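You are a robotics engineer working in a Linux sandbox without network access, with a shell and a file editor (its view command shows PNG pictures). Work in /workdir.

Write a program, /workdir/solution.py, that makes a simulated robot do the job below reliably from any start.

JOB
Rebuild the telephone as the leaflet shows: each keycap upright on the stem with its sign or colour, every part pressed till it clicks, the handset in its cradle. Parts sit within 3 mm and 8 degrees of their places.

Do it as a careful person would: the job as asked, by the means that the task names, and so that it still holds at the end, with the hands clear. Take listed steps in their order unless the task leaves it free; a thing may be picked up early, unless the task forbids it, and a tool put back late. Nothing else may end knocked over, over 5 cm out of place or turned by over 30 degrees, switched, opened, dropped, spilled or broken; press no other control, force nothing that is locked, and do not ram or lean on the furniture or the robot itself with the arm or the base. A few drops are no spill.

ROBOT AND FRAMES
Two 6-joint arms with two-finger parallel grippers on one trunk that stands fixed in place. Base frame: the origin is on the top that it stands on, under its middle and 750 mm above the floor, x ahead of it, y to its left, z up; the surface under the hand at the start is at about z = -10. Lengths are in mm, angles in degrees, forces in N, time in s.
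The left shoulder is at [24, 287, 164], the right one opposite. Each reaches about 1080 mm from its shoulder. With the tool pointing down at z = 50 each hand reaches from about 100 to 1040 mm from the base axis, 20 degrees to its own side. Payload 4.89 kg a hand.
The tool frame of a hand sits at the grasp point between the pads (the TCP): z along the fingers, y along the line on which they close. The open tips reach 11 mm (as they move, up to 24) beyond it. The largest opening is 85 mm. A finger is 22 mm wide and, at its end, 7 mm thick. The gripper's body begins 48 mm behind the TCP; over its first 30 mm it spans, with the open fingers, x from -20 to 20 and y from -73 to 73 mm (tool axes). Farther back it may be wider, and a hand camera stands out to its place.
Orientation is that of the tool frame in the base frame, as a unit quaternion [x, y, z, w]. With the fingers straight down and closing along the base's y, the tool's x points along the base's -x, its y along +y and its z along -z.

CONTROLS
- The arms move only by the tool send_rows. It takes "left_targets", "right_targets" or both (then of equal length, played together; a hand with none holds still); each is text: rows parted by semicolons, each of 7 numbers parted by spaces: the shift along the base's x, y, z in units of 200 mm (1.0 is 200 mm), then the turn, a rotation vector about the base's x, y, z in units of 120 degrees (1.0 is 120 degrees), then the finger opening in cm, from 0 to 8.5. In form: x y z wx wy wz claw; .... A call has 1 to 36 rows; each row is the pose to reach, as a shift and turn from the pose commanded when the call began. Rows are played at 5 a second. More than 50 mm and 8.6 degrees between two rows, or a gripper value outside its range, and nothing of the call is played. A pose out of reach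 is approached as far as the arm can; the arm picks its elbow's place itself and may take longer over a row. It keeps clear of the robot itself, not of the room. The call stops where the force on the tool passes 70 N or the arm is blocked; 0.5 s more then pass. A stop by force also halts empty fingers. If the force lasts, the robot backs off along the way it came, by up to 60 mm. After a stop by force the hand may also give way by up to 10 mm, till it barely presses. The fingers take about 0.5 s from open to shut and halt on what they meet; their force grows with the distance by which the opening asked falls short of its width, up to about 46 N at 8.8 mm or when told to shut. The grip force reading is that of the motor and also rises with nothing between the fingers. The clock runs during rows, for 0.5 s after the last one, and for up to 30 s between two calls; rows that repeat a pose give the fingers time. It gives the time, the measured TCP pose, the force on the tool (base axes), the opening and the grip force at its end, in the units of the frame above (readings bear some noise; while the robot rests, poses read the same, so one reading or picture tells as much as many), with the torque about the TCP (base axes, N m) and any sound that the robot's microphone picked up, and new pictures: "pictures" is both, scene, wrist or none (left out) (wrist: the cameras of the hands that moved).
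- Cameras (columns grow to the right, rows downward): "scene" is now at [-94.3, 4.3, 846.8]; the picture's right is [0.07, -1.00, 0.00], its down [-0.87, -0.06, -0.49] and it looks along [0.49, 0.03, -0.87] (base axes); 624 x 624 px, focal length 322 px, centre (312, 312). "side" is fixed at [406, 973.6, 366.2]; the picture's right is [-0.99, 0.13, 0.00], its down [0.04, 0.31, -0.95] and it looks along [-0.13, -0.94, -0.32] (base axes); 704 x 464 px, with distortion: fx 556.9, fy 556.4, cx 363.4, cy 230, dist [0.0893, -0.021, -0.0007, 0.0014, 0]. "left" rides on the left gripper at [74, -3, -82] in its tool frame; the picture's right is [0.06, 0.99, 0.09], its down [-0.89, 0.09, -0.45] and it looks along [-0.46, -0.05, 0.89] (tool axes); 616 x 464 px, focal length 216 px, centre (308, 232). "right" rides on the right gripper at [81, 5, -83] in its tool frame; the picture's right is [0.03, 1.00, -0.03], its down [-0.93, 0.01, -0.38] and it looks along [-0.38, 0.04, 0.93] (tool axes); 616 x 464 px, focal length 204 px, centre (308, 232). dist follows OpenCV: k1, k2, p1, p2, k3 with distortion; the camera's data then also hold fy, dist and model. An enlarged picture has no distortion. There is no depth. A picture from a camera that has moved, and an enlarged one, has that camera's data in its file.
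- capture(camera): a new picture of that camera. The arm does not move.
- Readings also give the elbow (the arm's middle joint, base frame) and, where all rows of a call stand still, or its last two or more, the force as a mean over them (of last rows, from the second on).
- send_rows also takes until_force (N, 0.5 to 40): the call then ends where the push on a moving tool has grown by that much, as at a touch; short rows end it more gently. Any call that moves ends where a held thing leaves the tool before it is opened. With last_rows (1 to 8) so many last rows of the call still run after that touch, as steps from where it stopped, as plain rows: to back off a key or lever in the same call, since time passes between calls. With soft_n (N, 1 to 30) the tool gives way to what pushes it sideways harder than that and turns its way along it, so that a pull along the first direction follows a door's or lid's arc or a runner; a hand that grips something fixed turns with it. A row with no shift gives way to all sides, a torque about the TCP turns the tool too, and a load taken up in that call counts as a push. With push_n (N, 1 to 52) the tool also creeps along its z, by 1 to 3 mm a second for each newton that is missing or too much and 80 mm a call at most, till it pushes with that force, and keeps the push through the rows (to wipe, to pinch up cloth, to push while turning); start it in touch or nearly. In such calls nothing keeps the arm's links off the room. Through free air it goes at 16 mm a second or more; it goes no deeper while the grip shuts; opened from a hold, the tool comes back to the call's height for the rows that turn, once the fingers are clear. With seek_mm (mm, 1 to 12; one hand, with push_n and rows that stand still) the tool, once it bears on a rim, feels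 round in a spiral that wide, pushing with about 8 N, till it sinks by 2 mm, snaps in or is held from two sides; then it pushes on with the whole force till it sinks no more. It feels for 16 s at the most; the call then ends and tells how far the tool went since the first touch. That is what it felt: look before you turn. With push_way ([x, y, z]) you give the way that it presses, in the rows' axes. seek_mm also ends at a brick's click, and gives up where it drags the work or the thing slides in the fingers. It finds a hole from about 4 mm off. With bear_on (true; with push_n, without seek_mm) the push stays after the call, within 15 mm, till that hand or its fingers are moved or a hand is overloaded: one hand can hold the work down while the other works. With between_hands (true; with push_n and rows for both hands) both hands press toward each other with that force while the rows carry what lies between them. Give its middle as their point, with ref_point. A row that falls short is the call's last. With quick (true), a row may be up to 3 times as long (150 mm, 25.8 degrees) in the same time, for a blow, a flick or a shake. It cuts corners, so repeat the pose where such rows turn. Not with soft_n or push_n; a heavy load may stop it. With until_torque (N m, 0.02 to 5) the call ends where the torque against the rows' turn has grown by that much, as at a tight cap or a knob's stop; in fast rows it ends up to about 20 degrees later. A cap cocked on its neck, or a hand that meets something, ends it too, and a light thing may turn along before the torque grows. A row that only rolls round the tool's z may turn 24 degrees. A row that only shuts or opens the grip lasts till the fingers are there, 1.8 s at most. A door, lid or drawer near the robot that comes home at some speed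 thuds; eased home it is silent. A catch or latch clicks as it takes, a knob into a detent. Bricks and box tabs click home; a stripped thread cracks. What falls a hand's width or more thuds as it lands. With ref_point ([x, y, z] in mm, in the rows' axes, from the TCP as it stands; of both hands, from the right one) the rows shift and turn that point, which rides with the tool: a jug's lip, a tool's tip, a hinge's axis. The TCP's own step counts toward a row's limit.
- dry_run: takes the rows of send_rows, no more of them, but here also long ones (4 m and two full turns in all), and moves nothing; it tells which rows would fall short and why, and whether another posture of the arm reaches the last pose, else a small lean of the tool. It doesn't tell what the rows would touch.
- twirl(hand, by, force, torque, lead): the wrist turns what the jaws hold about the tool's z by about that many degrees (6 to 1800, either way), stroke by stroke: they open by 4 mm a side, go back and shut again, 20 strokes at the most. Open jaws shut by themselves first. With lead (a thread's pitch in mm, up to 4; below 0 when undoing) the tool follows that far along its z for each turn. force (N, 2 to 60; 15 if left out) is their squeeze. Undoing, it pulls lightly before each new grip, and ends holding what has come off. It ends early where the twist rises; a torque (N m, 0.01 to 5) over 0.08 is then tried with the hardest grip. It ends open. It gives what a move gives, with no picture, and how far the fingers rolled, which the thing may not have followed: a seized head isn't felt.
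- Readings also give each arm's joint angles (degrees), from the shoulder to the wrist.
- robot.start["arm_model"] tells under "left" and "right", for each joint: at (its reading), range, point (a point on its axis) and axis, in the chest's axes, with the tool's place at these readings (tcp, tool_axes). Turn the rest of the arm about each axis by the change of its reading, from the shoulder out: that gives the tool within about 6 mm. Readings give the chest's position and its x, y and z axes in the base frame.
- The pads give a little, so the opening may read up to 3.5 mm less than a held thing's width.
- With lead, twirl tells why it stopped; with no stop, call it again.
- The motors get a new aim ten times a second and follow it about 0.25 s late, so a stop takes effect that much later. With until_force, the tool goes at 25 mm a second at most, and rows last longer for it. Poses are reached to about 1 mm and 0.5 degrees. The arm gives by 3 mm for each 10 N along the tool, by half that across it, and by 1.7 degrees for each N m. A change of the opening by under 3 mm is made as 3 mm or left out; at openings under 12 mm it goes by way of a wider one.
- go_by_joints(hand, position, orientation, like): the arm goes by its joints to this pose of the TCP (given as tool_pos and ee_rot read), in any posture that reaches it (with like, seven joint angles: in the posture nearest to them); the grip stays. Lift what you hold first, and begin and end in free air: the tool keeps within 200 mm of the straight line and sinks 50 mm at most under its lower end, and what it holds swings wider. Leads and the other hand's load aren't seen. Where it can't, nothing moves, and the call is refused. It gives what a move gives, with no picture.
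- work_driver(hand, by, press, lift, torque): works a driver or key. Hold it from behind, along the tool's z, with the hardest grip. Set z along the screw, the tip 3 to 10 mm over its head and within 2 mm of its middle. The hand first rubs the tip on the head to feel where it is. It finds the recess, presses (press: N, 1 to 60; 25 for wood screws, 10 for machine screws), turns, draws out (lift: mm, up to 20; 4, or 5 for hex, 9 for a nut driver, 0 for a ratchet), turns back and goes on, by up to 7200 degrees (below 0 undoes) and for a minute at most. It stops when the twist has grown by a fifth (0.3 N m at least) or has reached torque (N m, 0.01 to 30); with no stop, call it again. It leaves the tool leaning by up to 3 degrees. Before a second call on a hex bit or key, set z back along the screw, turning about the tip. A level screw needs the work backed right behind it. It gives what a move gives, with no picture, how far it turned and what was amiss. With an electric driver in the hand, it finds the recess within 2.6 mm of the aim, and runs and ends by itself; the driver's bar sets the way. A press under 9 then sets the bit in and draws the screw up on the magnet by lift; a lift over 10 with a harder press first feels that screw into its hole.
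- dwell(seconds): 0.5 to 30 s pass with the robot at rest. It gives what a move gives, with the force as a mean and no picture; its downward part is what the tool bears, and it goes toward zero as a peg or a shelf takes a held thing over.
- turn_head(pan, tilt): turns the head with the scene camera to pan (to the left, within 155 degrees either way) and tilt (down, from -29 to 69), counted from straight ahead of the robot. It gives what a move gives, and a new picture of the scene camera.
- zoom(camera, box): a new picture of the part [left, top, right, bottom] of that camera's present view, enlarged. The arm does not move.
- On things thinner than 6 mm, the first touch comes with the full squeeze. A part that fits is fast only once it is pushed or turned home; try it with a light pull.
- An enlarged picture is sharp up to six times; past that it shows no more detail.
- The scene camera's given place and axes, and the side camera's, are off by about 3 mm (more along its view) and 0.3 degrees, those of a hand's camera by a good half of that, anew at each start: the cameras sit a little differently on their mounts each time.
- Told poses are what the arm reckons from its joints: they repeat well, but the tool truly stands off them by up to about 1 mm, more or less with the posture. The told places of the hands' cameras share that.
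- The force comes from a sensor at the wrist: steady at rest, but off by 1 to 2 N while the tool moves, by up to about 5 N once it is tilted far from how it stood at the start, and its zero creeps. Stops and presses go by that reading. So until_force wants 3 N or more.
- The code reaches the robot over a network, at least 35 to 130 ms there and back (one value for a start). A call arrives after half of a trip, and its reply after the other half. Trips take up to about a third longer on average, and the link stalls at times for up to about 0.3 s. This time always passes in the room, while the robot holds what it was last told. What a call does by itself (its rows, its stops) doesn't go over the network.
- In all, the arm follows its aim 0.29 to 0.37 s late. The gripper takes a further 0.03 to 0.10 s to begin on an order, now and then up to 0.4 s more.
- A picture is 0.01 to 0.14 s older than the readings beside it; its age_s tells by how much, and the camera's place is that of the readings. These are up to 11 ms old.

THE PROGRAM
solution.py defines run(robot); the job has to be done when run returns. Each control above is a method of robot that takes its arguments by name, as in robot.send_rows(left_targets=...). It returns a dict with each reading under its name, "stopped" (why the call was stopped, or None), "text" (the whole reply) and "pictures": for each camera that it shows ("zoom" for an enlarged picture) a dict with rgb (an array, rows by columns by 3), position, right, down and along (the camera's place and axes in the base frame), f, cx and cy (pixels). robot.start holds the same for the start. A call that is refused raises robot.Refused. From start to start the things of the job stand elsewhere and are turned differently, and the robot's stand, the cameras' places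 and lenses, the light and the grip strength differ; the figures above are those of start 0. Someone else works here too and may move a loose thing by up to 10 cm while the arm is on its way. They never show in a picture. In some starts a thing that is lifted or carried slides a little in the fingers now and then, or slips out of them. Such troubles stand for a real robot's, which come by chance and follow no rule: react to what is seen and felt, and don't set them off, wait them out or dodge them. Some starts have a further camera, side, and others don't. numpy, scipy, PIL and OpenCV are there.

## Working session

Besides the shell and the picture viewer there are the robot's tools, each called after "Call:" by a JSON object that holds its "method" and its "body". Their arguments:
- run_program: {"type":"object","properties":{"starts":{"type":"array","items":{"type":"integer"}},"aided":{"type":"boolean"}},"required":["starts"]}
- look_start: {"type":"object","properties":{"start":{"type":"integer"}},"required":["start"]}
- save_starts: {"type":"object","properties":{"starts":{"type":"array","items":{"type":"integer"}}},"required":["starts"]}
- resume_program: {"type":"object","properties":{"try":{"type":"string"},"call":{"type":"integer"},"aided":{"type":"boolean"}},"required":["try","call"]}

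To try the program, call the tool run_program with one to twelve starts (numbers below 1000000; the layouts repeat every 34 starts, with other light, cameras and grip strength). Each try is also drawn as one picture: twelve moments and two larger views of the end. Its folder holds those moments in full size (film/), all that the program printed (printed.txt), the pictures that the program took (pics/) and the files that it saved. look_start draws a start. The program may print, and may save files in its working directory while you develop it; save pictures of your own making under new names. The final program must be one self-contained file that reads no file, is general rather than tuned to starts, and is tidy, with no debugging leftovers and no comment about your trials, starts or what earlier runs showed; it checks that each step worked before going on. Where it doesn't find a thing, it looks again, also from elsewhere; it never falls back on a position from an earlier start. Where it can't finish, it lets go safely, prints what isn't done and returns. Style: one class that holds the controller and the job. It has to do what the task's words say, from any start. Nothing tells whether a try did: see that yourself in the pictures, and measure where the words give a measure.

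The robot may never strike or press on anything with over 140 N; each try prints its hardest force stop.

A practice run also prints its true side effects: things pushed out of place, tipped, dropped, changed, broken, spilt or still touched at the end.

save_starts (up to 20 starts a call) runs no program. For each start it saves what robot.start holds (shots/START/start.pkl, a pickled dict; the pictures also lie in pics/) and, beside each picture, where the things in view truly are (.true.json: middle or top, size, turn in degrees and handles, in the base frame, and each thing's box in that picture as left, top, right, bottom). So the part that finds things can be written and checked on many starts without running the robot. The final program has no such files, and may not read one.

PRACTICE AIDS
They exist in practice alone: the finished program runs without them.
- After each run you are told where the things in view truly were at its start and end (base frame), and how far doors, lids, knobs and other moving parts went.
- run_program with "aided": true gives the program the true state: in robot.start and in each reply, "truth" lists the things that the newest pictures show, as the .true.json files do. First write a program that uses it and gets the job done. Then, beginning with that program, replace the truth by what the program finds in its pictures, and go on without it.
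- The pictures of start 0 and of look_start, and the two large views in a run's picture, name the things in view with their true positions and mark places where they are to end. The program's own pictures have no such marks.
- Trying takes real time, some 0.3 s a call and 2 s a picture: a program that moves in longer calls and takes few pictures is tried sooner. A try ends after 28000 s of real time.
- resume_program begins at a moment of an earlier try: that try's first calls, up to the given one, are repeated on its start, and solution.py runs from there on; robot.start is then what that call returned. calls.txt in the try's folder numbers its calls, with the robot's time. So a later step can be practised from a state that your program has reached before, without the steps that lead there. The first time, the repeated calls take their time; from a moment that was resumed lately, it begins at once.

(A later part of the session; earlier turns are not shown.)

```bash
cd /workdir && cat src/d_vision.py
```

```text
# ---------------------------------------------------------------------------------- pictures

def view_of(picture):
    """A picture with its camera matrix and the camera's pose."""
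    pose = frame(picture["position"])
    axes = np.column_stack([picture["right"], picture["down"], picture["along"]])
    pose[:3, :3] = Rotation.from_matrix(axes).as_matrix()
    lens = np.array([[picture["f"], 0, picture["cx"] - 0.5],
                     [0, picture["f"], picture["cy"] - 0.5], [0, 0, 1]])
    return SimpleNamespace(rgb=np.asarray(picture["rgb"], np.uint8), lens=lens, pose=pose)


def project(view, points):
    rays = apply(inverse(view.pose), points) @ view.lens.T
    return rays[..., :2] / np.maximum(rays[..., 2:], 1.0)


def onto_level(view, pixels, z):
    """Where the rays through these pixels meet the level z."""
    pixels = np.atleast_2d(pixels)
    rays = np.column_stack([pixels, np.ones(len(pixels))]) @ (
        view.pose[:3, :3] @ inverse(view.lens)).T
    return view.pose[:3, 3] + rays * (z - view.pose[2, 3]) / np.minimum(rays[:, 2:], -1e-3)


def rectify(view, pose, size, density):
    """The x-y plane of a pose as seen from straight above, at so many pixels per mm."""
    width, height = (int(round(side * density)) for side in size)
    plane = np.array([[1, 0, -(width - 1) / 2], [0, -1, (height - 1) / 2], [0, 0, 0],
                      [0, 0, density]]) / density
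    warp = view.lens @ (inverse(view.pose) @ pose)[:3] @ plane
    return np.float32(cv2.warpPerspective(view.rgb, warp, (width, height),
                                          flags=cv2.INTER_LINEAR | cv2.WARP_INVERSE_MAP))


def density_at(view, point):
    """Pixels per mm at a point."""
    return view.lens[0, 0] / max(apply(inverse(view.pose), point)[2], 1.0)


def tones(rgb):
    """Warmth, greenness and lightness on a log scale; shade changes only the last."""
    logs = np.log(np.asarray(rgb, np.float32) + 4)
    return logs @ np.float32([[1, -0.5, 1 / 3], [0, 1, 1 / 3], [-1, -0.5, 1 / 3]])


def outline(view, solids, pose, spacing):
    """Points (in the solids' own frame) on their joint silhouette, and its outward normals."""
    flats = [project(view, apply(pose, solid)).astype(np.float32) for solid in solids]
    hulls = [cv2.convexHull(pixels, returnPoints=False)[:, 0] for pixels in flats]
    points, normals = [], []
    for own, (solid, pixels, hull) in enumerate(zip(solids, flats, hulls)):
        others = [flats[k][hulls[k]] for k in range(len(solids)) if k != own]
        for first, second in zip(hull, np.roll(hull, -1)):
            side = pixels[second] - pixels[first]
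            count = min(int(round(norm(side) / spacing)), 80)
            for share in (np.arange(count) + 0.5) / max(count, 1):
                pixel = (pixels[first] + share * side).tolist()
                if all(cv2.pointPolygonTest(other, pixel, True) < -3 for other in others):
                    points.append(solid[first] + share * (solid[second] - solid[first]))
                    normals.append(np.array([side[1], -side[0]]) / norm(side))
    return np.reshape(points, (-1, 3)), np.reshape(normals, (-1, 2))


def find_edges(view, solids, pose, contrast, reach):
    """Search across a silhouette for the steepest outward fall of the tone 'contrast'."""
    points, normals = outline(view, solids, pose, 6)
    pixels = project(view, apply(pose, points))
    inside = ((pixels > 6) & (pixels < np.array(view.rgb.shape[1::-1]) - 7)).all(axis=1)
    points, normals, pixels = points[inside], normals[inside], pixels[inside]
    if not len(points):
        return SimpleNamespace(points=points, normals=normals, pixels=pixels, sought=0)
    half = max(reach * density_at(view, pose[:3, 3]), 2.0) + 4
    steps = np.arange(-half, half + 0.1, 0.5)
    across = pixels[:, None] + normals[:, None] * steps[:, None]
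    along = (normals[:, ::-1] * (1, -1))[:, None]
    strips = [cv2.remap(view.rgb, np.float32(across + along * k), None, cv2.INTER_LINEAR,
                        borderMode=cv2.BORDER_REPLICATE) for k in range(-2, 3)]
    profile = tones(np.mean(strips, axis=0)) @ contrast
    fall = -ndimage.gaussian_filter1d(profile, 2.4, axis=1, order=1)[:, 8:-8]
    best = fall.argmax(axis=1)
    rows, peak = np.arange(len(best)), np.clip(best, 1, fall.shape[1] - 2)
    before, top, after = (fall[rows, peak + k] for k in (-1, 0, 1))
    offset = steps[peak + 8] + 0.25 * (before - after) / np.minimum(before - 2 * top + after, -1e-9)
    found = (best == peak) & (top > 0.008)
    return SimpleNamespace(points=points[found], normals=normals[found], sought=len(points),
                           pixels=(pixels + normals * offset[:, None])[found])


def edge_misses(view, edges, pose, scale=1.0):
    """How far, in pixels, the found edges lie from the model's."""
    return ((project(view, apply(pose, edges.points * scale)) - edges.pixels)
            * edges.normals).sum(axis=1)


def fit_outline(view, solids, pose, contrast, reaches, freedoms=(0, 1, 5)):
    """Move convex solids until their silhouette lies on the picture's edges.

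    Returns the pose and the share of the silhouette that agrees with the picture.
    """
    for reach in reaches:
        edges = find_edges(view, solids, pose, contrast, reach)
        if len(edges.points) < 8:
            return pose, 0.0
        slack = max(0.4, 0.2 * reach * density_at(view, pose[:3, 3]))
        amounts = least_squares(
            lambda x: np.append(edge_misses(view, edges, nudge(pose, freedoms, x)), 0.02 * x),
            np.zeros(len(freedoms)), loss="cauchy", f_scale=slack, max_nfev=15).x
        pose = nudge(pose, freedoms, amounts)
    return pose, (abs(edge_misses(view, edges, pose)) < max(1.5, 2 * slack)).sum() / edges.sought



def align(view, solids, pose, contrast, reach):
    """Shift a silhouette to where all its sides show an edge, so that no inner edge misleads a fit."""
    points, normals = outline(view, solids, pose, 4)
    shifts = reach * np.mgrid[-1:1:49j, -1:1:49j, :1].reshape(3, -1).T
    pixels = project(view, apply(pose, points + shifts[:, None]))
    inner, outer = (tones(cv2.remap(view.rgb, np.float32(pixels + step * normals), None, cv2.INTER_LINEAR,
                                    borderMode=cv2.BORDER_REPLICATE)) for step in (-2.5, 2.5))
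    votes = np.arcsinh((inner - outer) @ contrast / 0.1).sum(axis=1)
    return pose @ frame(shifts[votes.argmax()])
```

```bash
cd /workdir && cat src/e_finding.py
```

```text
# ---------------------------------------------------------------------------------- finding things

def table_tone(view, level):
    """The table's tone in this camera: it is the bluest large surface in front of the robot."""
    rgb = rectify(view, flat(300, 0, level), (400, 700), 0.25).reshape(-1, 3)
    seen = tones(rgb[rgb.max(axis=1) > 40])
    return np.median(seen[abs(seen[:, 0] - np.percentile(seen[:, 0], 25)) < 0.06], axis=0)


def chart_of(view, table, centre, size):
    """A level map at 1 pixel per mm, with a mask for each family of colours."""
    rgb = rectify(view, flat(*centre), size, 1)
    seen = cv2.erode(np.uint8(rgb.any(axis=2)), np.ones((5, 5))) > 0
    tone = tones(cv2.GaussianBlur(rgb, (0, 0), 1)) - np.float32(table)
    coarse, ground = tone[4::8, 4::8], 0
    for dimmest in (0.9, 0.5, 0.35):
        bare = (norm(coarse[..., :2]) < 0.12) & (abs(coarse - ground)[..., 2] < dimmest)
        bare = cv2.erode(np.float32(bare), np.ones((3, 3)))
        ground = (cv2.GaussianBlur(coarse * bare[..., None], (0, 0), 7)
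                  / (cv2.GaussianBlur(bare, (0, 0), 7)[..., None] + 1e-4))
    warmth, greenness, lightness = np.moveaxis(tone - cv2.resize(ground, size), 2, 0)
    rules = {"warm": warmth > 0.75, "green": greenness > 0.24, "blue": warmth < -0.33,
             "table": (np.hypot(warmth, greenness) < 0.11) & (lightness > -0.55),
             "other": warmth < 0, "dark": lightness < -0.3, "neutral": seen}
    family = np.argmax(list(rules.values()), axis=0)
    masks = {name: seen & (family == index) for index, name in enumerate(rules)}
    origin = np.array(centre) + ((1 - size[0]) / 2, (size[1] - 1) / 2, 0)
    return SimpleNamespace(masks=masks, origin=origin, eye=view.pose[:3, 3])


def chart_points(chart, pixels, rise=0.0):
    """Base-frame points of map pixels that show something this far above the map's level."""
    points = chart.origin + np.reshape(pixels, (-1, 2)) @ np.array([[1, 0, 0], [0, -1, 0]])
    return points + (chart.eye - points) * rise / (chart.eye[2] - chart.origin[2])


def patches(chart, family, rise, areas, thinnest=5, bridged=5):
    """Patches of a colour family, largest first, each with the pose and sides of the rectangle
    round it.  The pose's x lies along the longer side."""
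    mask = np.uint8(chart.masks[family])
    for operation, width in ((cv2.MORPH_CLOSE, bridged), (cv2.MORPH_OPEN, thinnest)):
        disc = cv2.getStructuringElement(cv2.MORPH_ELLIPSE, (width, width))
        mask = cv2.morphologyEx(mask, operation, disc)
    contours = cv2.findContours(mask, cv2.RETR_LIST, cv2.CHAIN_APPROX_SIMPLE)[0]
    found = []
    for contour in sorted(contours, key=cv2.contourArea, reverse=True):
        if areas[0] < -cv2.contourArea(contour, oriented=True) < areas[1]:
            border = np.float32(chart_points(chart, contour, rise)[:, :2])
            centre, sides, yaw = cv2.minAreaRect(border)
            pose = flat(*centre, chart.origin[2] + rise, yaw + 90 * (sides[1] > sides[0]))
            found.append(SimpleNamespace(pose=pose, sides=sorted(sides)[::-1], border=border))
    return found


def find_table(chart):
    """Pose of the middle of the table's far edge, with x pointing away, and the table's width."""
    border = patches(chart, "table", 0, (1e4, np.inf), 15)[0].border
    ahead = border[border[:, 0] > 240]
    yaws = np.arange(-25, 25, 0.25)
    across = [ahead @ flat(yaw=yaw)[:2, 1] for yaw in yaws]
    pose = flat(0, 0, chart.origin[2], yaws[np.ptp(across, axis=1).argmin()])
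    along, across = (ahead @ pose[:2, :2]).T
    return pose @ flat(along.max(), (across.min() + across.max()) / 2), np.ptp(across)


def find_leaflet(chart):
    """Pose of the middle of the leaflet's lower edge, with x pointing behind it, and its width."""
    border = patches(chart, "neutral", 0, (2e3, np.inf), 3, 3)[0].border
    corners = cv2.approxPolyDP(cv2.convexHull(border), 10, True)[:, 0]
    sides = [(first, second) for first, second in zip(corners, np.roll(corners, 1, axis=0))
             if abs(first[1] - second[1]) > 200]
    right, left = sorted(min(sides, key=lambda side: side[0][0] + side[1][0]), key=lambda end: end[1])
    dx, dy = left - right
    return flat(*(left + right) / 2, chart.origin[2], np.degrees(np.arctan2(-dx, dy))), np.hypot(dx, dy)


def find_phone(view, chart, mark, contrast, known_scale):
    """Pose and scale of the telephone, from the patch that looks most like its mark."""
    sides, centre = np.ptp(mark, axis=0)[:2], mark.mean(axis=0)
    family, least_share = ("green", 0.35) if contrast is GREENER else ("neutral", 0.7)
    deck = np.array([(x, y, 0) for x in range(-125, 60, 20) for y in range(-90, 100, 20)])
    guesses = []
    rise = (known_scale or 1) * (DECK_HEIGHT + centre[2])
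    for patch in patches(chart, family, rise, sides.prod() * np.array([0.4, 2.5]), bridged=7):
        scale = known_scale or patch.sides[0] / sides.max()
        for yaw in (0, 180) if sides[0] > sides[1] else (90, -90):
            pose = patch.pose @ flat(yaw=yaw) @ frame(-scale * centre)
            pose, share = fit_outline(view, [scale * mark], pose, contrast, (6, 3, 1.5))
            columns, rows, _ = ((apply(pose, scale * deck) - chart.origin) * (1, -1, 0)).T
            bare = ndimage.map_coordinates(chart.masks["table"], (rows, columns), order=0).mean()
            if bare < 0.1 and share > least_share and 0.85 < scale < 1.15:
                guesses.append((share - bare, pose, scale))
    if not guesses:
        raise LookupError("the telephone is not in sight")
    return max(guesses, key=lambda guess: guess[0])[1:]


def keep_within(chart, corners, keep=True):
    """Blank the map outside (or inside) a convex figure."""
    inside = np.zeros(chart.masks["table"].shape, np.uint8)
    cv2.fillConvexPoly(inside, np.int32((corners - chart.origin)[:, :2] * (1, -1)), 1)
    for mask in chart.masks.values():
        mask &= inside == keep


def read_pads(view, table, phone, scale):
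    """The colour round each stem of the coloured row."""
    colours = []
    for pad in PADS:
        patch = rectify(view, phone @ frame(scale * np.array(pad)), (14 * scale, 10 * scale), 3)
        hues = (tones(patch) - table).reshape(-1, 1, 3)[..., :2]
        votes = np.bincount(norm(hues - list(HUES.values())).argmin(axis=1), minlength=len(HUES))
        colours.append(max(WORDS, key=lambda colour: votes[list(HUES).index(colour)]))
    return colours


def strokes(rgb, density, light):
    """How far thin light (or dark) strokes stand out whatever the shade, and the ground behind them."""
    grey = cv2.GaussianBlur(rgb[..., :3 if light else 2].mean(axis=2), (0, 0), 0.6) + 4
    ground = cv2.morphologyEx(grey, cv2.MORPH_OPEN if light else cv2.MORPH_CLOSE,
                              np.ones((int(2.4 * density) * 2 + 1,) * 2))
    return abs(grey / ground - 1), ground


def match_sign(view, keys, pose, reach, yaws, density):
    """For each key, the best correlation of its lettering near a pose, and the key's pose there."""
    scale, height = keys[0].scale, keys[0].height
    blur = np.hypot(0.45 / density_at(view, pose[:3, 3]), 0.65 / density)
    stamps = [cv2.resize(cv2.GaussianBlur(LETTERING[key.name], (0, 0), 5 * blur), None,
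                         fx=density / 5, fy=density / 5, interpolation=cv2.INTER_AREA) for key in keys]
    lights = [key.colour not in ("neutral", "yellow") for key in keys]
    margin = int(reach * density)
    size = (np.array(stamps[0].shape[::-1]) + 2 * margin) * scale / density
    best = [(-1.0, pose)] * len(keys)
    for yaw in yaws:
        top = rectify(view, pose @ flat(0, 0, height, yaw), size, density / scale)
        inks = {light: strokes(top, density, light)[0] for light in set(lights)}
        for index, (stamp, light) in enumerate(zip(stamps, lights)):
            score, place = summit(cv2.matchTemplate(inks[light], stamp, cv2.TM_CCOEFF_NORMED))
            if score > best[index][0]:
                down, right = (place - margin) * scale / density
                best[index] = score, pose @ flat(yaw=yaw) @ flat(right, -down)
    return best


def summit(scores):
    """Height and place of a table's maximum, between its entries."""
    row, column = np.add(np.unravel_index(scores[1:-1, 1:-1].argmax(), np.subtract(scores.shape, 2)), 1)
    lines = np.array([scores[row - 1:row + 2, column], scores[row, column - 1:column + 2]])
    slope = (lines[:, 2] - lines[:, 0]) / 2
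    offset = np.clip(slope / np.maximum(lines @ (-1, 2, -1), 1e-6), -0.5, 0.5)
    return scores[row, column] + slope @ offset / 2, offset + (row, column)


def blotchiness(view, key, pose):
    """How far the ground round a key's lettering is from one evenly lit face."""
    top = rectify(view, raised(pose, key.height), (14.4 * key.scale, 10.4 * key.scale), 2.5 / key.scale)
    ink, ground = strokes(top, 2.5, key.colour not in ("neutral", "yellow"))
    slopes = np.column_stack([np.ones(ground.size), *np.indices(ground.shape).reshape(2, -1)])
    lightness = np.log(ground).ravel()
    return np.std(lightness - slopes @ np.linalg.lstsq(slopes, lightness)[0]) + max(0.3 - ink.max(), 0)


def read_key(view, keys, pose, reach):
    """Which of these keys stands upright near a pose: its name, its pose and the certainty."""
    rough = sorted(zip(keys, match_sign(view, keys, pose, reach, range(0, 360, 10), 2.5)),
                   key=lambda match: -match[1][0])
    readings = []
    for key, (_, rough_pose) in rough[:3]:
        middle = (np.array(ndimage.center_of_mass(LETTERING[key.name])) - (25.5, 35.5)) * key.scale / 5
        pivot = flat(middle[1], -middle[0])
        for turn in range(0, 360, 72 if key.name == "*" else 180):
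            place = rough_pose @ pivot @ flat(yaw=turn) @ inverse(pivot)
            (_, place), = match_sign(view, [key], place, 1.2, range(-6, 7, 2), 5)
            (score, place), = match_sign(view, [key], place, 0.6, np.arange(-1, 1.1, 0.5), 5)
            readings.append((key.name, place, score - 2 * max(blotchiness(view, key, place) - 0.04, 0)))
    return max(readings, key=lambda reading: reading[2])


def fit_label(view, pose, scale, reaches):
    """The face plate's pose from the white label on its bar."""
    return fit_outline(view, [scale * LABEL], pose, LIGHTER, reaches)


def fit_large(view, part, pose):
    """Pose of the face plate or the handset near a guess, and the certainty."""
    pose, _ = fit_outline(view, part.solids, pose, BLACKER, (12, 12, 6, 6, 3))
    pose = align(view, part.solids, pose, BLACKER, 30)
    pose, share = fit_outline(view, part.solids, pose, BLACKER, (3, 3))
    if part.name == "face plate":
        pose, label_share = fit_label(view, pose, part.scale, (3, 1.5, 0.8))
        share = min(1.4 * share, label_share)
    return pose, share ** 0.3


def fit_blank(view, part, pose):
    """Pose of a small part that shows no lettering, near a guess of its place; and the certainty."""
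    contrast, fits = CONTRASTS[FAMILIES[part.colour]], []
    for yaw in range(0, 360 if part.pitch == 90 else 180, 45):
        fit, share = fit_outline(view, part.solids, pose @ flat(yaw=yaw), contrast, (12, 6, 6, 3, 3))
        if share > 0.4:
            fit = align(view, part.solids, fit, contrast, 6)
            fit, share = fit_outline(view, part.solids, fit, contrast, (1.2, 0.8))
        fits.append((fit, share))
    pose, share = max(fits, key=lambda fit: fit[1])
    top = tones(rectify(view, raised(pose, part.height), (8 * part.scale, 13 * part.scale), 2))
    return pose, share ** 0.5, top[..., 2].std()


def examine(view, parts, family, pose, reach, tipped=True):
    """Name, pose and certainty of the small part of this colour family near a pose."""
    alike = [part for part in parts.values() if FAMILIES.get(part.colour) == family]
    readings = [read_key(view, [part for part in alike if part.name in LETTERING], pose, reach)]
    if readings[0][2] < SURE:
        readings += [(part.name, *fit_blank(view, part, pose)[:2]) for part in alike
                     if part.name not in LETTERING and (tipped or not part.pitch)]
    return max(readings, key=lambda reading: reading[2])


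def match_shape(chart, part):
    """Rough pose of a large dark part: where its outline is dark within and bare table without."""
    dark, bare = (cv2.resize(np.float32(chart.masks[colour]), None, fx=0.25, fy=0.25,
                             interpolation=cv2.INTER_AREA) for colour in ("dark", "table"))
    best, place = -1.0, None
    for yaw in range(0, 180, 6):
        shape = np.zeros((61, 61), np.float32)
        for solid in part.solids:
            corners = apply(flat(yaw=yaw), solid)[:, :2] * (4, -4) + 480
            cv2.fillConvexPoly(shape, cv2.convexHull(np.int32(corners)), 1, shift=4)
        ring = cv2.dilate(shape, np.ones((9, 9))) - cv2.dilate(shape, np.ones((5, 5)))
        within, without = (cv2.filter2D(mask, -1, kernel / kernel.sum(), borderType=cv2.BORDER_CONSTANT)
                           for mask, kernel in ((dark, shape), (bare, ring)))
        score, (row, column) = summit(within ** 4 * without)
        if score > best:
            x, y, _ = chart_points(chart, (4 * column + 1.5, 4 * row + 1.5), 0.6 * part.height)[0]
            best, place = score, flat(x, y, chart.origin[2], yaw)
    return place


def calibrate(views, phone, scale, first):
    """Make several views of the circuit board agree; only the first camera may set scale and height.

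    Returns the correction of the camera's pose, the telephone's pose and the scale.
    """
    board, found, pose = [scale * BOARD], [], phone
    for view in views:
        pose, _ = fit_outline(view, board, pose, GREENER, (12, 12, 6), (0, 1, 2, 5))
        leaning, share = fit_outline(view, board, pose, GREENER, (3, 1.5, 1), range(6))
        if share < 0.7:
            raise LookupError("the telephone is not where it was")
        found.append(find_edges(view, board, leaning, GREENER, 1))
    spread = [2, 2, 2, 0.15, 0.15, 0.15, 20, 20, 5] + ([20, 5] if first else [0.02, 0.005])

    def unpack(x):
        return frame(x[:3], x[3:6]), nudge(phone, (0, 1, 5, 2), x[6:10]), scale * (1 + x[10] / 100)

    def misses(x):
        fix, place, size = unpack(x)
        return np.concatenate([x / spread] + [
            edge_misses(SimpleNamespace(lens=view.lens, pose=view.pose @ fix), edges, place, size / scale)
            for view, edges in zip(views, found)])

    solution = least_squares(misses, np.zeros(11), loss="soft_l1")
    if np.percentile(abs(solution.fun), 90) > 3:
        raise RuntimeError("the views of the telephone disagree")
    return unpack(solution.x)
```

```bash
cd /workdir && cat src/f_arms.py
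```

```text
# ---------------------------------------------------------------------------------- the arms
# A stance is (heading, reach, height of the tool, pitch, tilt, roll).  Each entry belongs to one
# or two joints, so a straight line between two stances is a move that the arm can follow.
# The arms are modelled as balls (x, y, z, radius), everything else as rounded blocks.

SIDES = {"left": 1, "right": -1}
UPPER_ARM, FOREARM, WRIST_LINK, WRIST_OFFSET, HAND_LENGTH, FINGERTIP = 425, 392, 100, 134, 242, 23.6
DOWN = frame(turn=(0, 180, 0))
PARKED = {hand: flat(-74, 175 * side, 705, -90 * side) @ DOWN for hand, side in SIDES.items()}
STIFFNESS = 2.9
ROW_SHIFT, ROW_TURN = 45, 8.3
STANCE_SPEEDS = np.array([22, 220, 220, 35, 35, 40])
DETOURS = (-50, -300, -100, 0, 0, 0), (50, 300, 400, 0, 0, 0)


def shoulder(hand):
    return np.array([60.0, 420 * SIDES[hand], 164])


def stances_of(hand, poses):
    poses = np.reshape(poses, (-1, 4, 4))
    x, y, _ = (poses[:, :3, 3] - HAND_LENGTH * poses[:, :3, 2] - shoulder(hand)).T
    reach = np.sqrt(np.maximum(x * x + y * y - WRIST_OFFSET ** 2, 1))
    heading = np.arctan2(y, x) + SIDES[hand] * np.arctan2(WRIST_OFFSET, reach)
    wrist = (Rotation.from_euler("z", -heading[:, None])
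             * Rotation.from_matrix((poses @ DOWN)[:, :3, :3]))
    return np.column_stack([np.degrees(heading), reach, poses[:, 2, 3],
                            wrist.as_euler("YXZ", degrees=True)])


def poses_of(hand, stances):
    swing = Rotation.from_euler("z", stances[:, :1], degrees=True)
    poses = np.tile(np.eye(4), (len(stances), 1, 1))
    poses[:, :3, :3] = (swing * Rotation.from_euler("YXZ", stances[:, 3:], degrees=True)).as_matrix()
    poses = poses @ DOWN
    wrist = swing.apply(stances[:, 1:2] * (1, 0, 0) - (0, WRIST_OFFSET * SIDES[hand], 0))
    poses[:, :3, 3] = shoulder(hand) + wrist + HAND_LENGTH * poses[:, :3, 2]
    poses[:, 2, 3] = stances[:, 2]
    return poses


def hand_balls(opening):
    """Fingers, gripper body and camera, in the tool's frame."""
    half = opening / 2
    finger = [(x, half + 3.8, z, 3.9) for x in (-7.5, 0, 7.5) for z in (20, 13, 6, -1)]
    finger += [(x, half + out, z, radius) for x in (-9, 9)
               for out, z, radius in ((9, -14, 10), (22, -27, 13), (34, -46, 16))]
    finger += [(0, 52, -68, 23), (0, 22, -62, 26), (-42, 14, -98, 22), (78, 14, -100, 28)]
    body = [(0, 0, z, 42) for z in (-105, -135, -165, -200, -235, -262)]
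    return np.vstack([finger, np.multiply(finger, (1, -1, 1, 1)), body])


def arm_balls(hand, stances, carried):
    """Balls of the upper arm, the forearm and what the tool carries; and the joints' reserve."""
    poses = poses_of(hand, stances)
    pitch = np.radians(stances[:, 3])
    wrist = stances[:, 1] + 1j * (poses[:, 2, 3] - HAND_LENGTH * poses[:, 2, 2] - shoulder(hand)[2])
    cuff = wrist - WRIST_LINK * np.exp(-1j * pitch)
    span = abs(cuff)
    cosine = (UPPER_ARM ** 2 + span ** 2 - FOREARM ** 2) / (2 * UPPER_ARM * span)
    elbow = UPPER_ARM * cuff / span * np.exp(1j * np.arccos(np.clip(cosine, -1, 1)))

    def link(start, start_offset, end, end_offset, radius, count):
        upright = np.linspace(start, end, count, axis=1)
        inward = SIDES[hand] * np.linspace(start_offset, end_offset, count)
        level = (upright.real - 1j * inward) * np.exp(1j * np.radians(stances[:, :1]))
        return (np.stack([level.real, level.imag, upright.imag, np.zeros(level.shape)], axis=2)
                + (*shoulder(hand), radius))

    upper = link(0 * elbow, 138, elbow, 138, 66, 8)
    lower = np.hstack([link(elbow, 70, elbow, 10, 66, 2), link(elbow, 7, cuff, 7, 52, 9),
                       link(cuff, 50, cuff, WRIST_OFFSET, 50, 3),
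                       link(cuff, WRIST_OFFSET, wrist, WRIST_OFFSET, 48, 3)])
    tool = np.tile(carried, (len(poses), 1, 1))
    tool[..., :3] = carried[:, :3] @ poses[:, :3, :3].transpose(0, 2, 1) + poses[:, None, :3, 3]
    reserve = np.min([800 - span, span - 140, stances[:, 1] - 60, 171 - abs(stances[:, 5]),
                      165 - abs(stances[:, 0])], axis=0)
    return upper, lower, tool, reserve


def block(pose, corners, margin):
    """The block that holds these corners, grown by a margin."""
    low, high = np.min(corners, axis=0), np.max(corners, axis=0)
    return inverse(pose @ frame((low + high) / 2)), (high - low) / 2, margin


def robot_blocks():
    """The two feet of the arms, and the post with its bracket, pole and head."""
    level = flat()
    feet = [block(frame(shoulder(hand) * (1, 1, 0)), [(0, 0, 42), (0, 0, top)], radius)
            for hand in SIDES for top, radius in ((42, 100), (205, 72))]
    return feet + [block(level, [(0, 0, -20), (0, 0, 22)], 54),
                   block(level, [(-34, -34, 0), (34, 34, 88)], 8),
                   block(level, [(-75, -27, 88), (72, 27, 108)], 3),
                   block(frame((-3, 0, 108), (0, -11.9, 0)), [(0, 0, 0), (0, 0, 720)], 32),
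                   block(frame((-3, 0, 108), (0, -11.9, 0)), [(0, 0, 220), (0, 0, 400)], 46),
                   block(frame((-130, 0, 860)), [(0, 0, 0)], 75)]


def distance_to(blocks, points):
    nearest = np.full(np.shape(points)[:-1], np.inf)
    for into, half, margin in blocks:
        beyond = abs(apply(into, points)) - half
        distance = norm(np.maximum(beyond, 0)) + np.minimum(beyond.max(axis=-1), 0)
        nearest = np.minimum(nearest, distance - margin)
    return nearest


def clearance(hand, stances, carried, blocks):
    """For each stance, the least room between the arm and the blocks, itself or its limits."""
    upper, lower, tool, reserve = arm_balls(hand, stances, carried)
    balls = np.hstack([upper[:, 3:], lower, tool])
    outer = (distance_to(blocks, balls[..., :3]) - balls[..., 3]).min(axis=1)
    own = norm(tool[:, :, None, :3] - upper[:, None, :, :3]) - tool[..., 3:] - upper[:, None, :, 3]
    return np.min([outer, own.min(axis=(1, 2)) - 15, reserve], axis=0)


def duration(first, second):
    """Roughly the seconds that the move between two stances takes."""
    return norm((first - second) / STANCE_SPEEDS)


def sweep(hand, start, end):
    """Stances from one to another, each within a row's length of the one before."""
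    poses = poses_of(hand, np.linspace(start, end, 21))
    shift = norm(np.diff(poses[:, :3, 3], axis=0)).max() / ROW_SHIFT
    turn = norm(turn_of(inverse(poses[:-1]) @ poses[1:])).max() / ROW_TURN
    return np.linspace(start, end, int(20 * max(shift, turn)) + 2)[1:]


def line(start, end, step=ROW_SHIFT):
    """Poses on the straight way from one to another."""
    shift, turn = end[:3, 3] - start[:3, 3], turn_of(inverse(start) @ end)
    count = int(max(norm(shift) / step, norm(turn) / ROW_TURN)) + 1
    return [frame(shift * share) @ start @ frame(turn=turn * share)
            for share in np.arange(1, count + 1) / count]


def route(start, goal, room):
    """A short chain of stances from start to goal on which room(stances) stays positive.

    Two random trees grow toward each other.  Near an end that lacks room, the way may lack as much.
    """
    ends = np.array([start, goal])
    lacks = 2 - room(ends)
    random = np.random.default_rng(0)

    def advance(first, second):
        way = np.linspace(first, second, int(12 * duration(first, second)) + 3)
        excused = lacks - 15 * np.maximum(duration(way[:, None], ends) - 0.5, 0)
        blocked = room(way) + excused.max(axis=1, initial=0) < 0
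        return way[blocked.argmax() * 3 // 4] if blocked.any() else second

    def is_free(*stances):
        return all(advance(first, second) is second for first, second in itertools.pairwise(stances))

    def tightened(chain):
        for pull in (1, 1, 0.5, 0.5, 0.25, 1):
            for index in range(len(chain) - 2, 0, -1):
                before, corner, after = chain[index - 1:index + 2]
                instead = [] if pull == 1 else [corner + pull * ((before + after) / 2 - corner)]
                if is_free(before, *instead, after):
                    chain[index:index + 1] = instead
        return chain

    if is_free(start, goal):
        return [start, goal]
    trees = [[start]], [[goal]]
    for count in range(1500):
        shares = np.clip(random.uniform(-0.4, 1.4, 3), 0, 1)[[0, 0, 0, 1, 1, 2]]
        target = start + shares * (goal - start) + random.uniform(*DETOURS) * random.uniform()
        for tree in trees[::1 if count % 2 else -1]:
            chain = tree[duration(np.array([branch[-1] for branch in tree]), target).argmin()]
            target = advance(chain[-1], target)
            tree.append(chain + [target])
        forward, backward = (tree[-1] for tree in trees)
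        if forward[-1] is backward[-1]:
            return tightened(forward + backward[-2::-1])
    raise RuntimeError("there is no free way")


def grip_pose(hold, yaw, lean, shift=0):
    """The tool's pose on a part.  It leans about the line on which the fingers close."""
    sine, cosine = abs(np.sin(np.radians(lean))), np.cos(np.radians(lean))
    pivot = hold + max(11 * sine - 2, 0) + 10 * cosine
    return flat(0, 0, pivot, yaw) @ frame((shift, 0, 0), (0, lean, 0)) @ DOWN @ flat(z=10 - FINGERTIP)


def rolled(form, grip):
    """A leaning grip after a quarter turn to the other side, high enough for the fingertips."""
    grip = frame(turn=(0, np.copysign(90, grip[0, 2]), 0)) @ raised(grip, -form.height / 2)
    tips = apply(grip, [(x, 0, FINGERTIP) for x in (-11, 11)])
    return raised(grip, max(np.ptp(form.solids[0][:, 0]) / 2, 3 - tips[:, 2].min()))


def vantages(point, distance, leans, ahead=50):
    """Tool poses all round from which the hand's camera sees a point clear of the fingers."""
    return np.array([flat(*point, yaw) @ frame(turn=(0, lean, 0)) @ DOWN @ flat(-ahead, 0, -distance)
                     for yaw in range(0, 360, 15) for lean in leans])
```

```bash
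cd /workdir && sed -n 1,330p src/g_job.py
```

```text
# ---------------------------------------------------------------------------------- the job

CRUISE = 64
GAPE = 9
RELEASE = 4
BERTH = 12
REGRIP = 35
PATIENCE = 4
LEANS = range(-45, 61, 15)


class Rebuilder:
    """Holds the controller and the job.  A step that did not work raises RuntimeError."""

    def __init__(self, robot):
        self.robot = robot
        self.mishaps = LookupError, RuntimeError, robot.Refused
        self.reading = dict(robot.start)
        self.sounds = ""
        self.hand = "left"
        self.aims = {hand: self.tool(hand) for hand in SIDES}
        self.openings = dict.fromkeys(SIDES, 85.0)
        self.cameras = {hand: view_of(robot.start["pictures"][hand]) for hand in SIDES}
        self.mounts = {hand: inverse(self.tool(hand)) @ self.cameras[hand].pose for hand in SIDES}
        self.corrections = {}
        self.table_tones = {}
        self.level = -5.0
        self.table = self.leaflet = self.phone = self.scale = None
        self.pad_colours = self.parts = self.held = None
        self.loose = {}
        self.seated = {}
        self.bad_stances = []
        self.setbacks = Counter()
        self.map_in_doubt = True

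    # ------------------------------------------------------------------------------ moving

    def tool(self, hand=None):
        hand = hand or self.hand
        turn = Rotation.from_quat(self.reading[f"{hand}_ee_rot"]).as_rotvec(degrees=True)
        return frame(self.reading[f"{hand}_tool_pos"], turn)

    @property
    def aim(self):
        return self.aims[self.hand]

    @property
    def width(self):
        return self.reading[f"{self.hand}_gripper_width"]

    @property
    def upward_force(self):
        return self.reading[f"{self.hand}_wrist_force"][2]

    @property
    def cruising_level(self):
        return self.level + CRUISE + (self.held.part.sag if self.held else 0)

    def height_over(self, pose):
        return self.tool()[2, 3] - pose[2, 3]

    def send(self, poses, opening=None, **options):
        """Play poses as rows.  Returns whether a touch that was asked for ended them."""
        if opening is not None:
            self.openings[self.hand] = opening
        far_round = max(gap(self.aim, pose)[1] for pose in poses) > 170
        for chunk in itertools.batched(poses, 20 if far_round else 36):
            rows = [[*(pose[:3, 3] - self.aim[:3, 3]) / 200, *turn_of(pose @ inverse(self.aim)) / 120,
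                     self.openings[self.hand] / 10] for pose in chunk]
            text = ";".join(" ".join(f"{number:.5f}" for number in row) for row in rows)
            reply = self.robot.send_rows(**{f"{self.hand}_targets": text}, **options)
            self.reading.update(reply)
            self.sounds += f" {reply.get('heard') or ''}"
            self.aims[self.hand] = self.tool() if reply["stopped"] else chunk[-1]
            if self.held and self.width < 4:
                self.held = None
                raise LookupError("it has slipped out of the fingers")
            if reply["stopped"] and options:
                return True
            if reply["stopped"]:
                raise RuntimeError(reply["stopped"])
        return False

    def go(self, poses, opening=None):
        """Move through free air, come to rest, and check that the tool has arrived."""
        self.send([*poses, poses[-1], poses[-1]], opening)
        distance, angle = gap(self.tool(), self.aim)
        if distance > 3 or angle > 2:
            self.shun(self.aim)
            self.aims[self.hand] = self.tool()
            raise RuntimeError("the arm fell short")
        error = inverse(self.aim) @ self.tool()
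        self.aims[self.hand] = self.aim @ frame(error[:3, 3] / 3, turn_of(error) / 3)

    def travel(self, goal, opening=None):
        """Go to a pose above the work, on a way that keeps clear of everything."""
        lowest = self.cruising_level - 12 - BERTH
        blocks = self.surroundings(self.hand) + [block(flat(), [(-2e3,) * 3, (2e3, 2e3, lowest)], 0)]
        carried = self.carried_balls(self.width if opening is None else opening)
        start, end = stances_of(self.hand, [self.aim, goal])
        chain = route(start, end, lambda stances: clearance(self.hand, stances, carried, blocks) - BERTH)
        stances = np.vstack([sweep(self.hand, *leg) for leg in itertools.pairwise(chain)])
        self.go(poses_of(self.hand, stances), opening)

    def rise(self, height):
        self.send(line(self.aim, raised(self.aim, height), 25))

    def set_fingers(self, opening):
        self.send([self.aim] * 2, opening)

    def park(self):
        """Stand the arm upright over its foot, out of the head camera's view."""
        if gap(self.aim, PARKED[self.hand])[0] > 5:
            self.travel(PARKED[self.hand], 20)

    def take_hand(self, hand):
        if hand != self.hand:
            self.park()
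            self.hand = hand

    # ------------------------------------------------------------------------------ obstacles

    def carried_balls(self, opening):
        """The hand and what it holds, in the tool's frame."""
        if not self.held:
            return hand_balls(opening)
        spots = apply(inverse(self.held.grip), footprint(self.held.part))
        return np.vstack([hand_balls(opening), np.column_stack([spots, np.full(len(spots), 4)])])

    def surroundings(self, hand):
        """What stands tall round an arm: the rest of the robot, the leaflet and the walls."""
        other, = set(SIDES) - {hand}
        stance = stances_of(other, PARKED[other] if self.table else self.aims[other])
        upper, lower, tool, _ = arm_balls(other, stance, np.array(
            [(0.0, 0, -10, 60), (20, 0, -90, 100), (0, 0, -200, 70)]))
        blocks = robot_blocks() + [block(frame(ball[:3]), [(0, 0, 0)], ball[3] + 15)
                                   for ball in (*upper[0], *lower[0, ::2], *tool[0])]
        if self.table:
            edge, width = self.table
            blocks += [block(edge, [(15, -2e3, 0), (2e3, 2e3, 2e3)], 0),
                       block(edge, [(-2e3, -width / 2 - 10, 0), (0, -2e3, 2e3)], 0)]
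            edge, width = self.leaflet
            blocks += [block(edge @ frame(turn=(0, 26, 0)), [(0, -width / 2, 0), (20, width / 2, 345)], 5),
                       block(edge, [(0, -width / 2, 0), (200, width / 2, 2)], 0)]
        return blocks

    def work_blocks(self, apart_from):
        """The table, the telephone and all parts but one."""
        blocks = [block(flat(), [(-2e3,) * 3, (2e3, 2e3, self.level)], 0)]
        blocks += [block(self.phone, self.scale * solid, 1.5) for solid in (BODY, *RIMS)]
        placed = [(name, pose, 2.5) for name, pose in self.loose.items()]
        placed += [(name, self.phone @ seat, 0.3) for name, seat in self.seated.items()]
        return blocks + [block(pose, solid, margin) for name, pose, margin in placed
                         if name != apart_from for solid in self.parts[name].solids]

    # ------------------------------------------------------------------------------ looking

    def picture(self, camera, box):
        reply = self.robot.zoom(camera=camera, box=[float(side) for side in box])
        view = view_of(reply["pictures"]["zoom"])
        if camera in SIDES:
            view.pose = self.tool() @ self.mounts[camera]
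        view.pose = view.pose @ self.corrections.get(camera, flat())
        return view

    def close_up(self, point, span):
        """The hand camera's picture of about this many mm round a point."""
        whole = self.cameras[self.hand]
        whole.pose = self.tool() @ self.mounts[self.hand]
        size = np.array(whole.rgb.shape[1::-1])
        half = size / 2 * np.clip(span * density_at(whole, point) / size[1], 1 / 6, 1)
        middle = np.clip(project(whole, point), half, size - half)
        return self.picture(self.hand, [*middle - half, *middle + half])

    def panorama(self, camera, factor, rows):
        """Enlarged pictures of some rows of a camera's view, joined into one."""
        size = np.tile(self.cameras[camera].rgb.shape[1::-1], 2) / factor
        tiles = [[self.picture(camera, size * (column, row, column + 1, row + 1))
                  for column in range(factor)] for row in rows]
        view = tiles[0][0]
        view.rgb = np.vstack([np.hstack([tile.rgb for tile in row]) for row in tiles])
        return view

    def phone_mark(self):
        """The flat figure by which the telephone is measured, and the tone that sets it off."""
        if "face plate" in self.seated:
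            return LABEL + self.seated["face plate"][:3, 3] / self.scale, LIGHTER
        return BOARD, GREENER

    def calibrate_hand_camera(self):
        """Look at the telephone from several sides, heights and leans, and make the views agree."""
        centre = apply(self.phone, self.scale * BOARD.mean(axis=0))
        blocks = self.surroundings(self.hand) + self.work_blocks(None)
        views = []
        for roll, distance, lean in ((-80, 250, 0), (-80, 105, 0), (0, 115, -25), (80, 105, 0)):
            poses = vantages(centre, distance, [lean])
            stances = stances_of(self.hand, poses)
            cramped = np.maximum(10 - clearance(self.hand, stances, hand_balls(32), blocks), 0)
            self.travel(poses[(abs(stances[:, 5] - roll) + 100 * cramped).argmin()], 32)
            if not views:
                self.table_tones[self.hand] = table_tone(self.close_up(centre, np.inf), self.level)
            views.append(self.close_up(centre, 240))
        first, rough = not self.corrections, self.phone
        self.corrections[self.hand], self.phone, self.scale = calibrate(views, rough, self.scale, first)
        if first:
            self.level = self.phone[2, 3] - self.scale * DECK_HEIGHT
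            self.parts = catalogue(self.scale, self.pad_colours)
            self.calibrate_head_camera(rough)

    def calibrate_head_camera(self, rough_phone):
        """Shift the head camera, and what it has seen, so that it shows the telephone where it is."""
        view = self.cameras["scene"]

        def seen_at(pose, z):
            return onto_level(view, project(view, pose[:3, 3]), z)[0]

        def amended(pose):
            return flat(*seen_at(pose, self.level) + shift, yaw_of(pose))

        shift = self.phone[:3, 3] - seen_at(rough_phone, self.phone[2, 3])
        self.corrections["scene"] = frame(shift @ view.pose[:3, :3])
        self.loose = {name: amended(pose) for name, pose in self.loose.items()}
        self.leaflet = amended(self.leaflet[0]), self.leaflet[1]

    def track_phone(self, part):
        """Measure the telephone anew, by the mark that is nearest to a part's seat."""
        mark, contrast = self.phone_mark()
        mark = self.scale * mark if part.stem is None else self.scale * part.stem + part.seats[0][:3, 3]
        view = self.close_up(apply(self.phone, mark.mean(axis=0)), 1.5 * norm(np.ptp(mark, axis=0)))
        if part.stem is None:
            pose, share = fit_outline(view, [mark], self.phone, contrast, (5, 3, 1.5, 1))
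        else:
            pose = align(view, [mark], self.phone, LIGHTER, 6)
            pose, share = fit_outline(view, [mark], pose, LIGHTER, (0.8, 0.6), (0, 1))
        if share < (0.4 if part.stem is None else 0.7):
            raise LookupError("the telephone is not where it was")
        self.phone = pose

    def survey(self):
        """Map the table with the head camera."""
        self.park()
        view = self.panorama("scene", 6, (1.5, 2.5, 3.5))
        table = table_tone(view, self.level)
        chart = chart_of(view, table, (380, 0, self.level), (1000, 1800))
        self.table = self.table or find_table(chart)
        self.crop(chart)
        self.leaflet = self.leaflet or find_leaflet(chart)
        self.crop(chart)
        self.phone, scale = find_phone(view, chart, *self.phone_mark(), self.scale)
        if not self.parts:
            self.scale, self.pad_colours = scale, read_pads(view, table, self.phone, scale)
            self.parts = catalogue(self.scale, self.pad_colours)
        self.loose = self.find_parts(view, chart)

    def crop(self, chart):
        """Leave only the table top in a map, without what the leaflet covers."""
        edge, width = self.table
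        keep_within(chart, apply(edge, rectangle(850, width - 10, 0, -430)))
        if self.leaflet:
            edge, width = self.leaflet
            face = apply(edge @ frame(turn=(0, -62, 0)), rectangle(345, width + 4, 0, 170))
            rays = face - chart.eye
            keep_within(chart, chart.eye + rays * (self.level - chart.eye[2]) / np.minimum(rays[:, 2:], -30), False)

    def find_parts(self, view, chart):
        """Poses of the loose parts that a picture shows, on the table or on the telephone."""
        deck = [block(self.phone, self.scale * BODY, 0)]

        def under(patch):
            on_deck = onto_level(view, project(view, patch.pose[:3, 3]), self.phone[2, 3] + 10)[0]
            top = on_deck if distance_to(deck, on_deck - (0, 0, 15)) < 0 else patch.pose[:3, 3]
            return flat(*top - (0, 0, 10), yaw_of(patch.pose))

        small = [(family, under(patch)) for family in CONTRASTS for patch in
                 patches(chart, family, 10, (70, 1300), bridged=3 if family == "neutral" else 5)
                 if patch.sides[0] < 45]
        large = [("face plate", under(patch) @ flat(yaw=yaw)) for yaw in (0, 180) for patch in
                 patches(chart, "neutral", 10, (400, 1700), bridged=7) if patch.sides[0] > 50]
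        large.append(("handset", match_shape(chart, self.parts["handset"])))
        readings = [examine(view, self.parts, family, pose, 8, tipped=pose[2, 3] < self.level + 10)
                    for family, pose in small]
        readings += [(name, *fit_large(view, self.parts[name], pose)) for name, pose in large]
        return {name: pose for name, pose, certainty in sorted(readings, key=lambda entry: entry[2])
                if certainty > SURE and name not in self.seated}

    def hover(self, point):
        """Bring a hand camera over a point of the table.  Returns whether one can get there."""
        poses, outlooks = vantages(point, 150, (10, 30), ahead=25), []
        for hand in SIDES:
            blocks, stances = self.surroundings(hand), stances_of(hand, poses)
            room = clearance(hand, stances, hand_balls(32), blocks + self.work_blocks(None))
            sight = distance_to(blocks, (point + (poses @ self.mounts[hand])[:, :3, 3]) / 2)
            costs = self.effort(hand, stances) - np.minimum(sight, 50)
            outlooks += [(cost, hand, pose) for cost, pose in zip(costs[room > 5], poses[room > 5])]
        if outlooks:
            _, hand, pose = min(outlooks, key=lambda outlook: outlook[0])
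            self.take_hand(hand)
            self.travel(pose, 32)
        return bool(outlooks)

    def search(self, part):
        """Find a part that has tipped over, or that the robot or the leaflet hides from the head."""
        edge, width = self.leaflet
        hidden = [(80, 0), (190, -570), (190, 570), (10, 90), (10, -90)]
        hidden += [apply(edge, (40, side * (width / 2 + 50), 0))[:2] for side in (-1, 1)]
        self.stand_up(part)
        for x, y in hidden + list(itertools.product((220, 440), (-400, -130, 130, 400))):
            if part.name not in self.loose and self.hover(np.array([x, y, self.level])):
                view = self.panorama(self.hand, 3, (0, 1))
                chart = chart_of(view, self.table_tones[self.hand], (x, y, self.level), (480, 480))
                self.crop(chart)
                for name, pose in self.find_parts(view, chart).items():
                    known = any(gap(pose, other)[0] < 10 for other in self.loose.values())
                    if not (known and self.parts[name].pitch):
                        self.loose[name] = pose
                self.stand_up(part)
        if part.name not in self.loose:
            raise LookupError("it is nowhere to be seen")

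    def measure(self, part, pose):
        """Name, pose and certainty of what the hand camera shows where a part should be."""
        view = self.close_up(apply(pose, (0, 0, part.height)), 1.2 * np.ptp(footprint(part)) + 28)
        if part.colour == "dark":
            return part.name, *fit_large(view, part, pose)
        return examine(view, self.parts, FAMILIES[part.colour], pose, 14)

    def seen_grip(self):
        """The tool's pose on the held part, as its lettering or label shows it."""
        part, pose = self.held.part, self.tool() @ inverse(self.held.grip)
```

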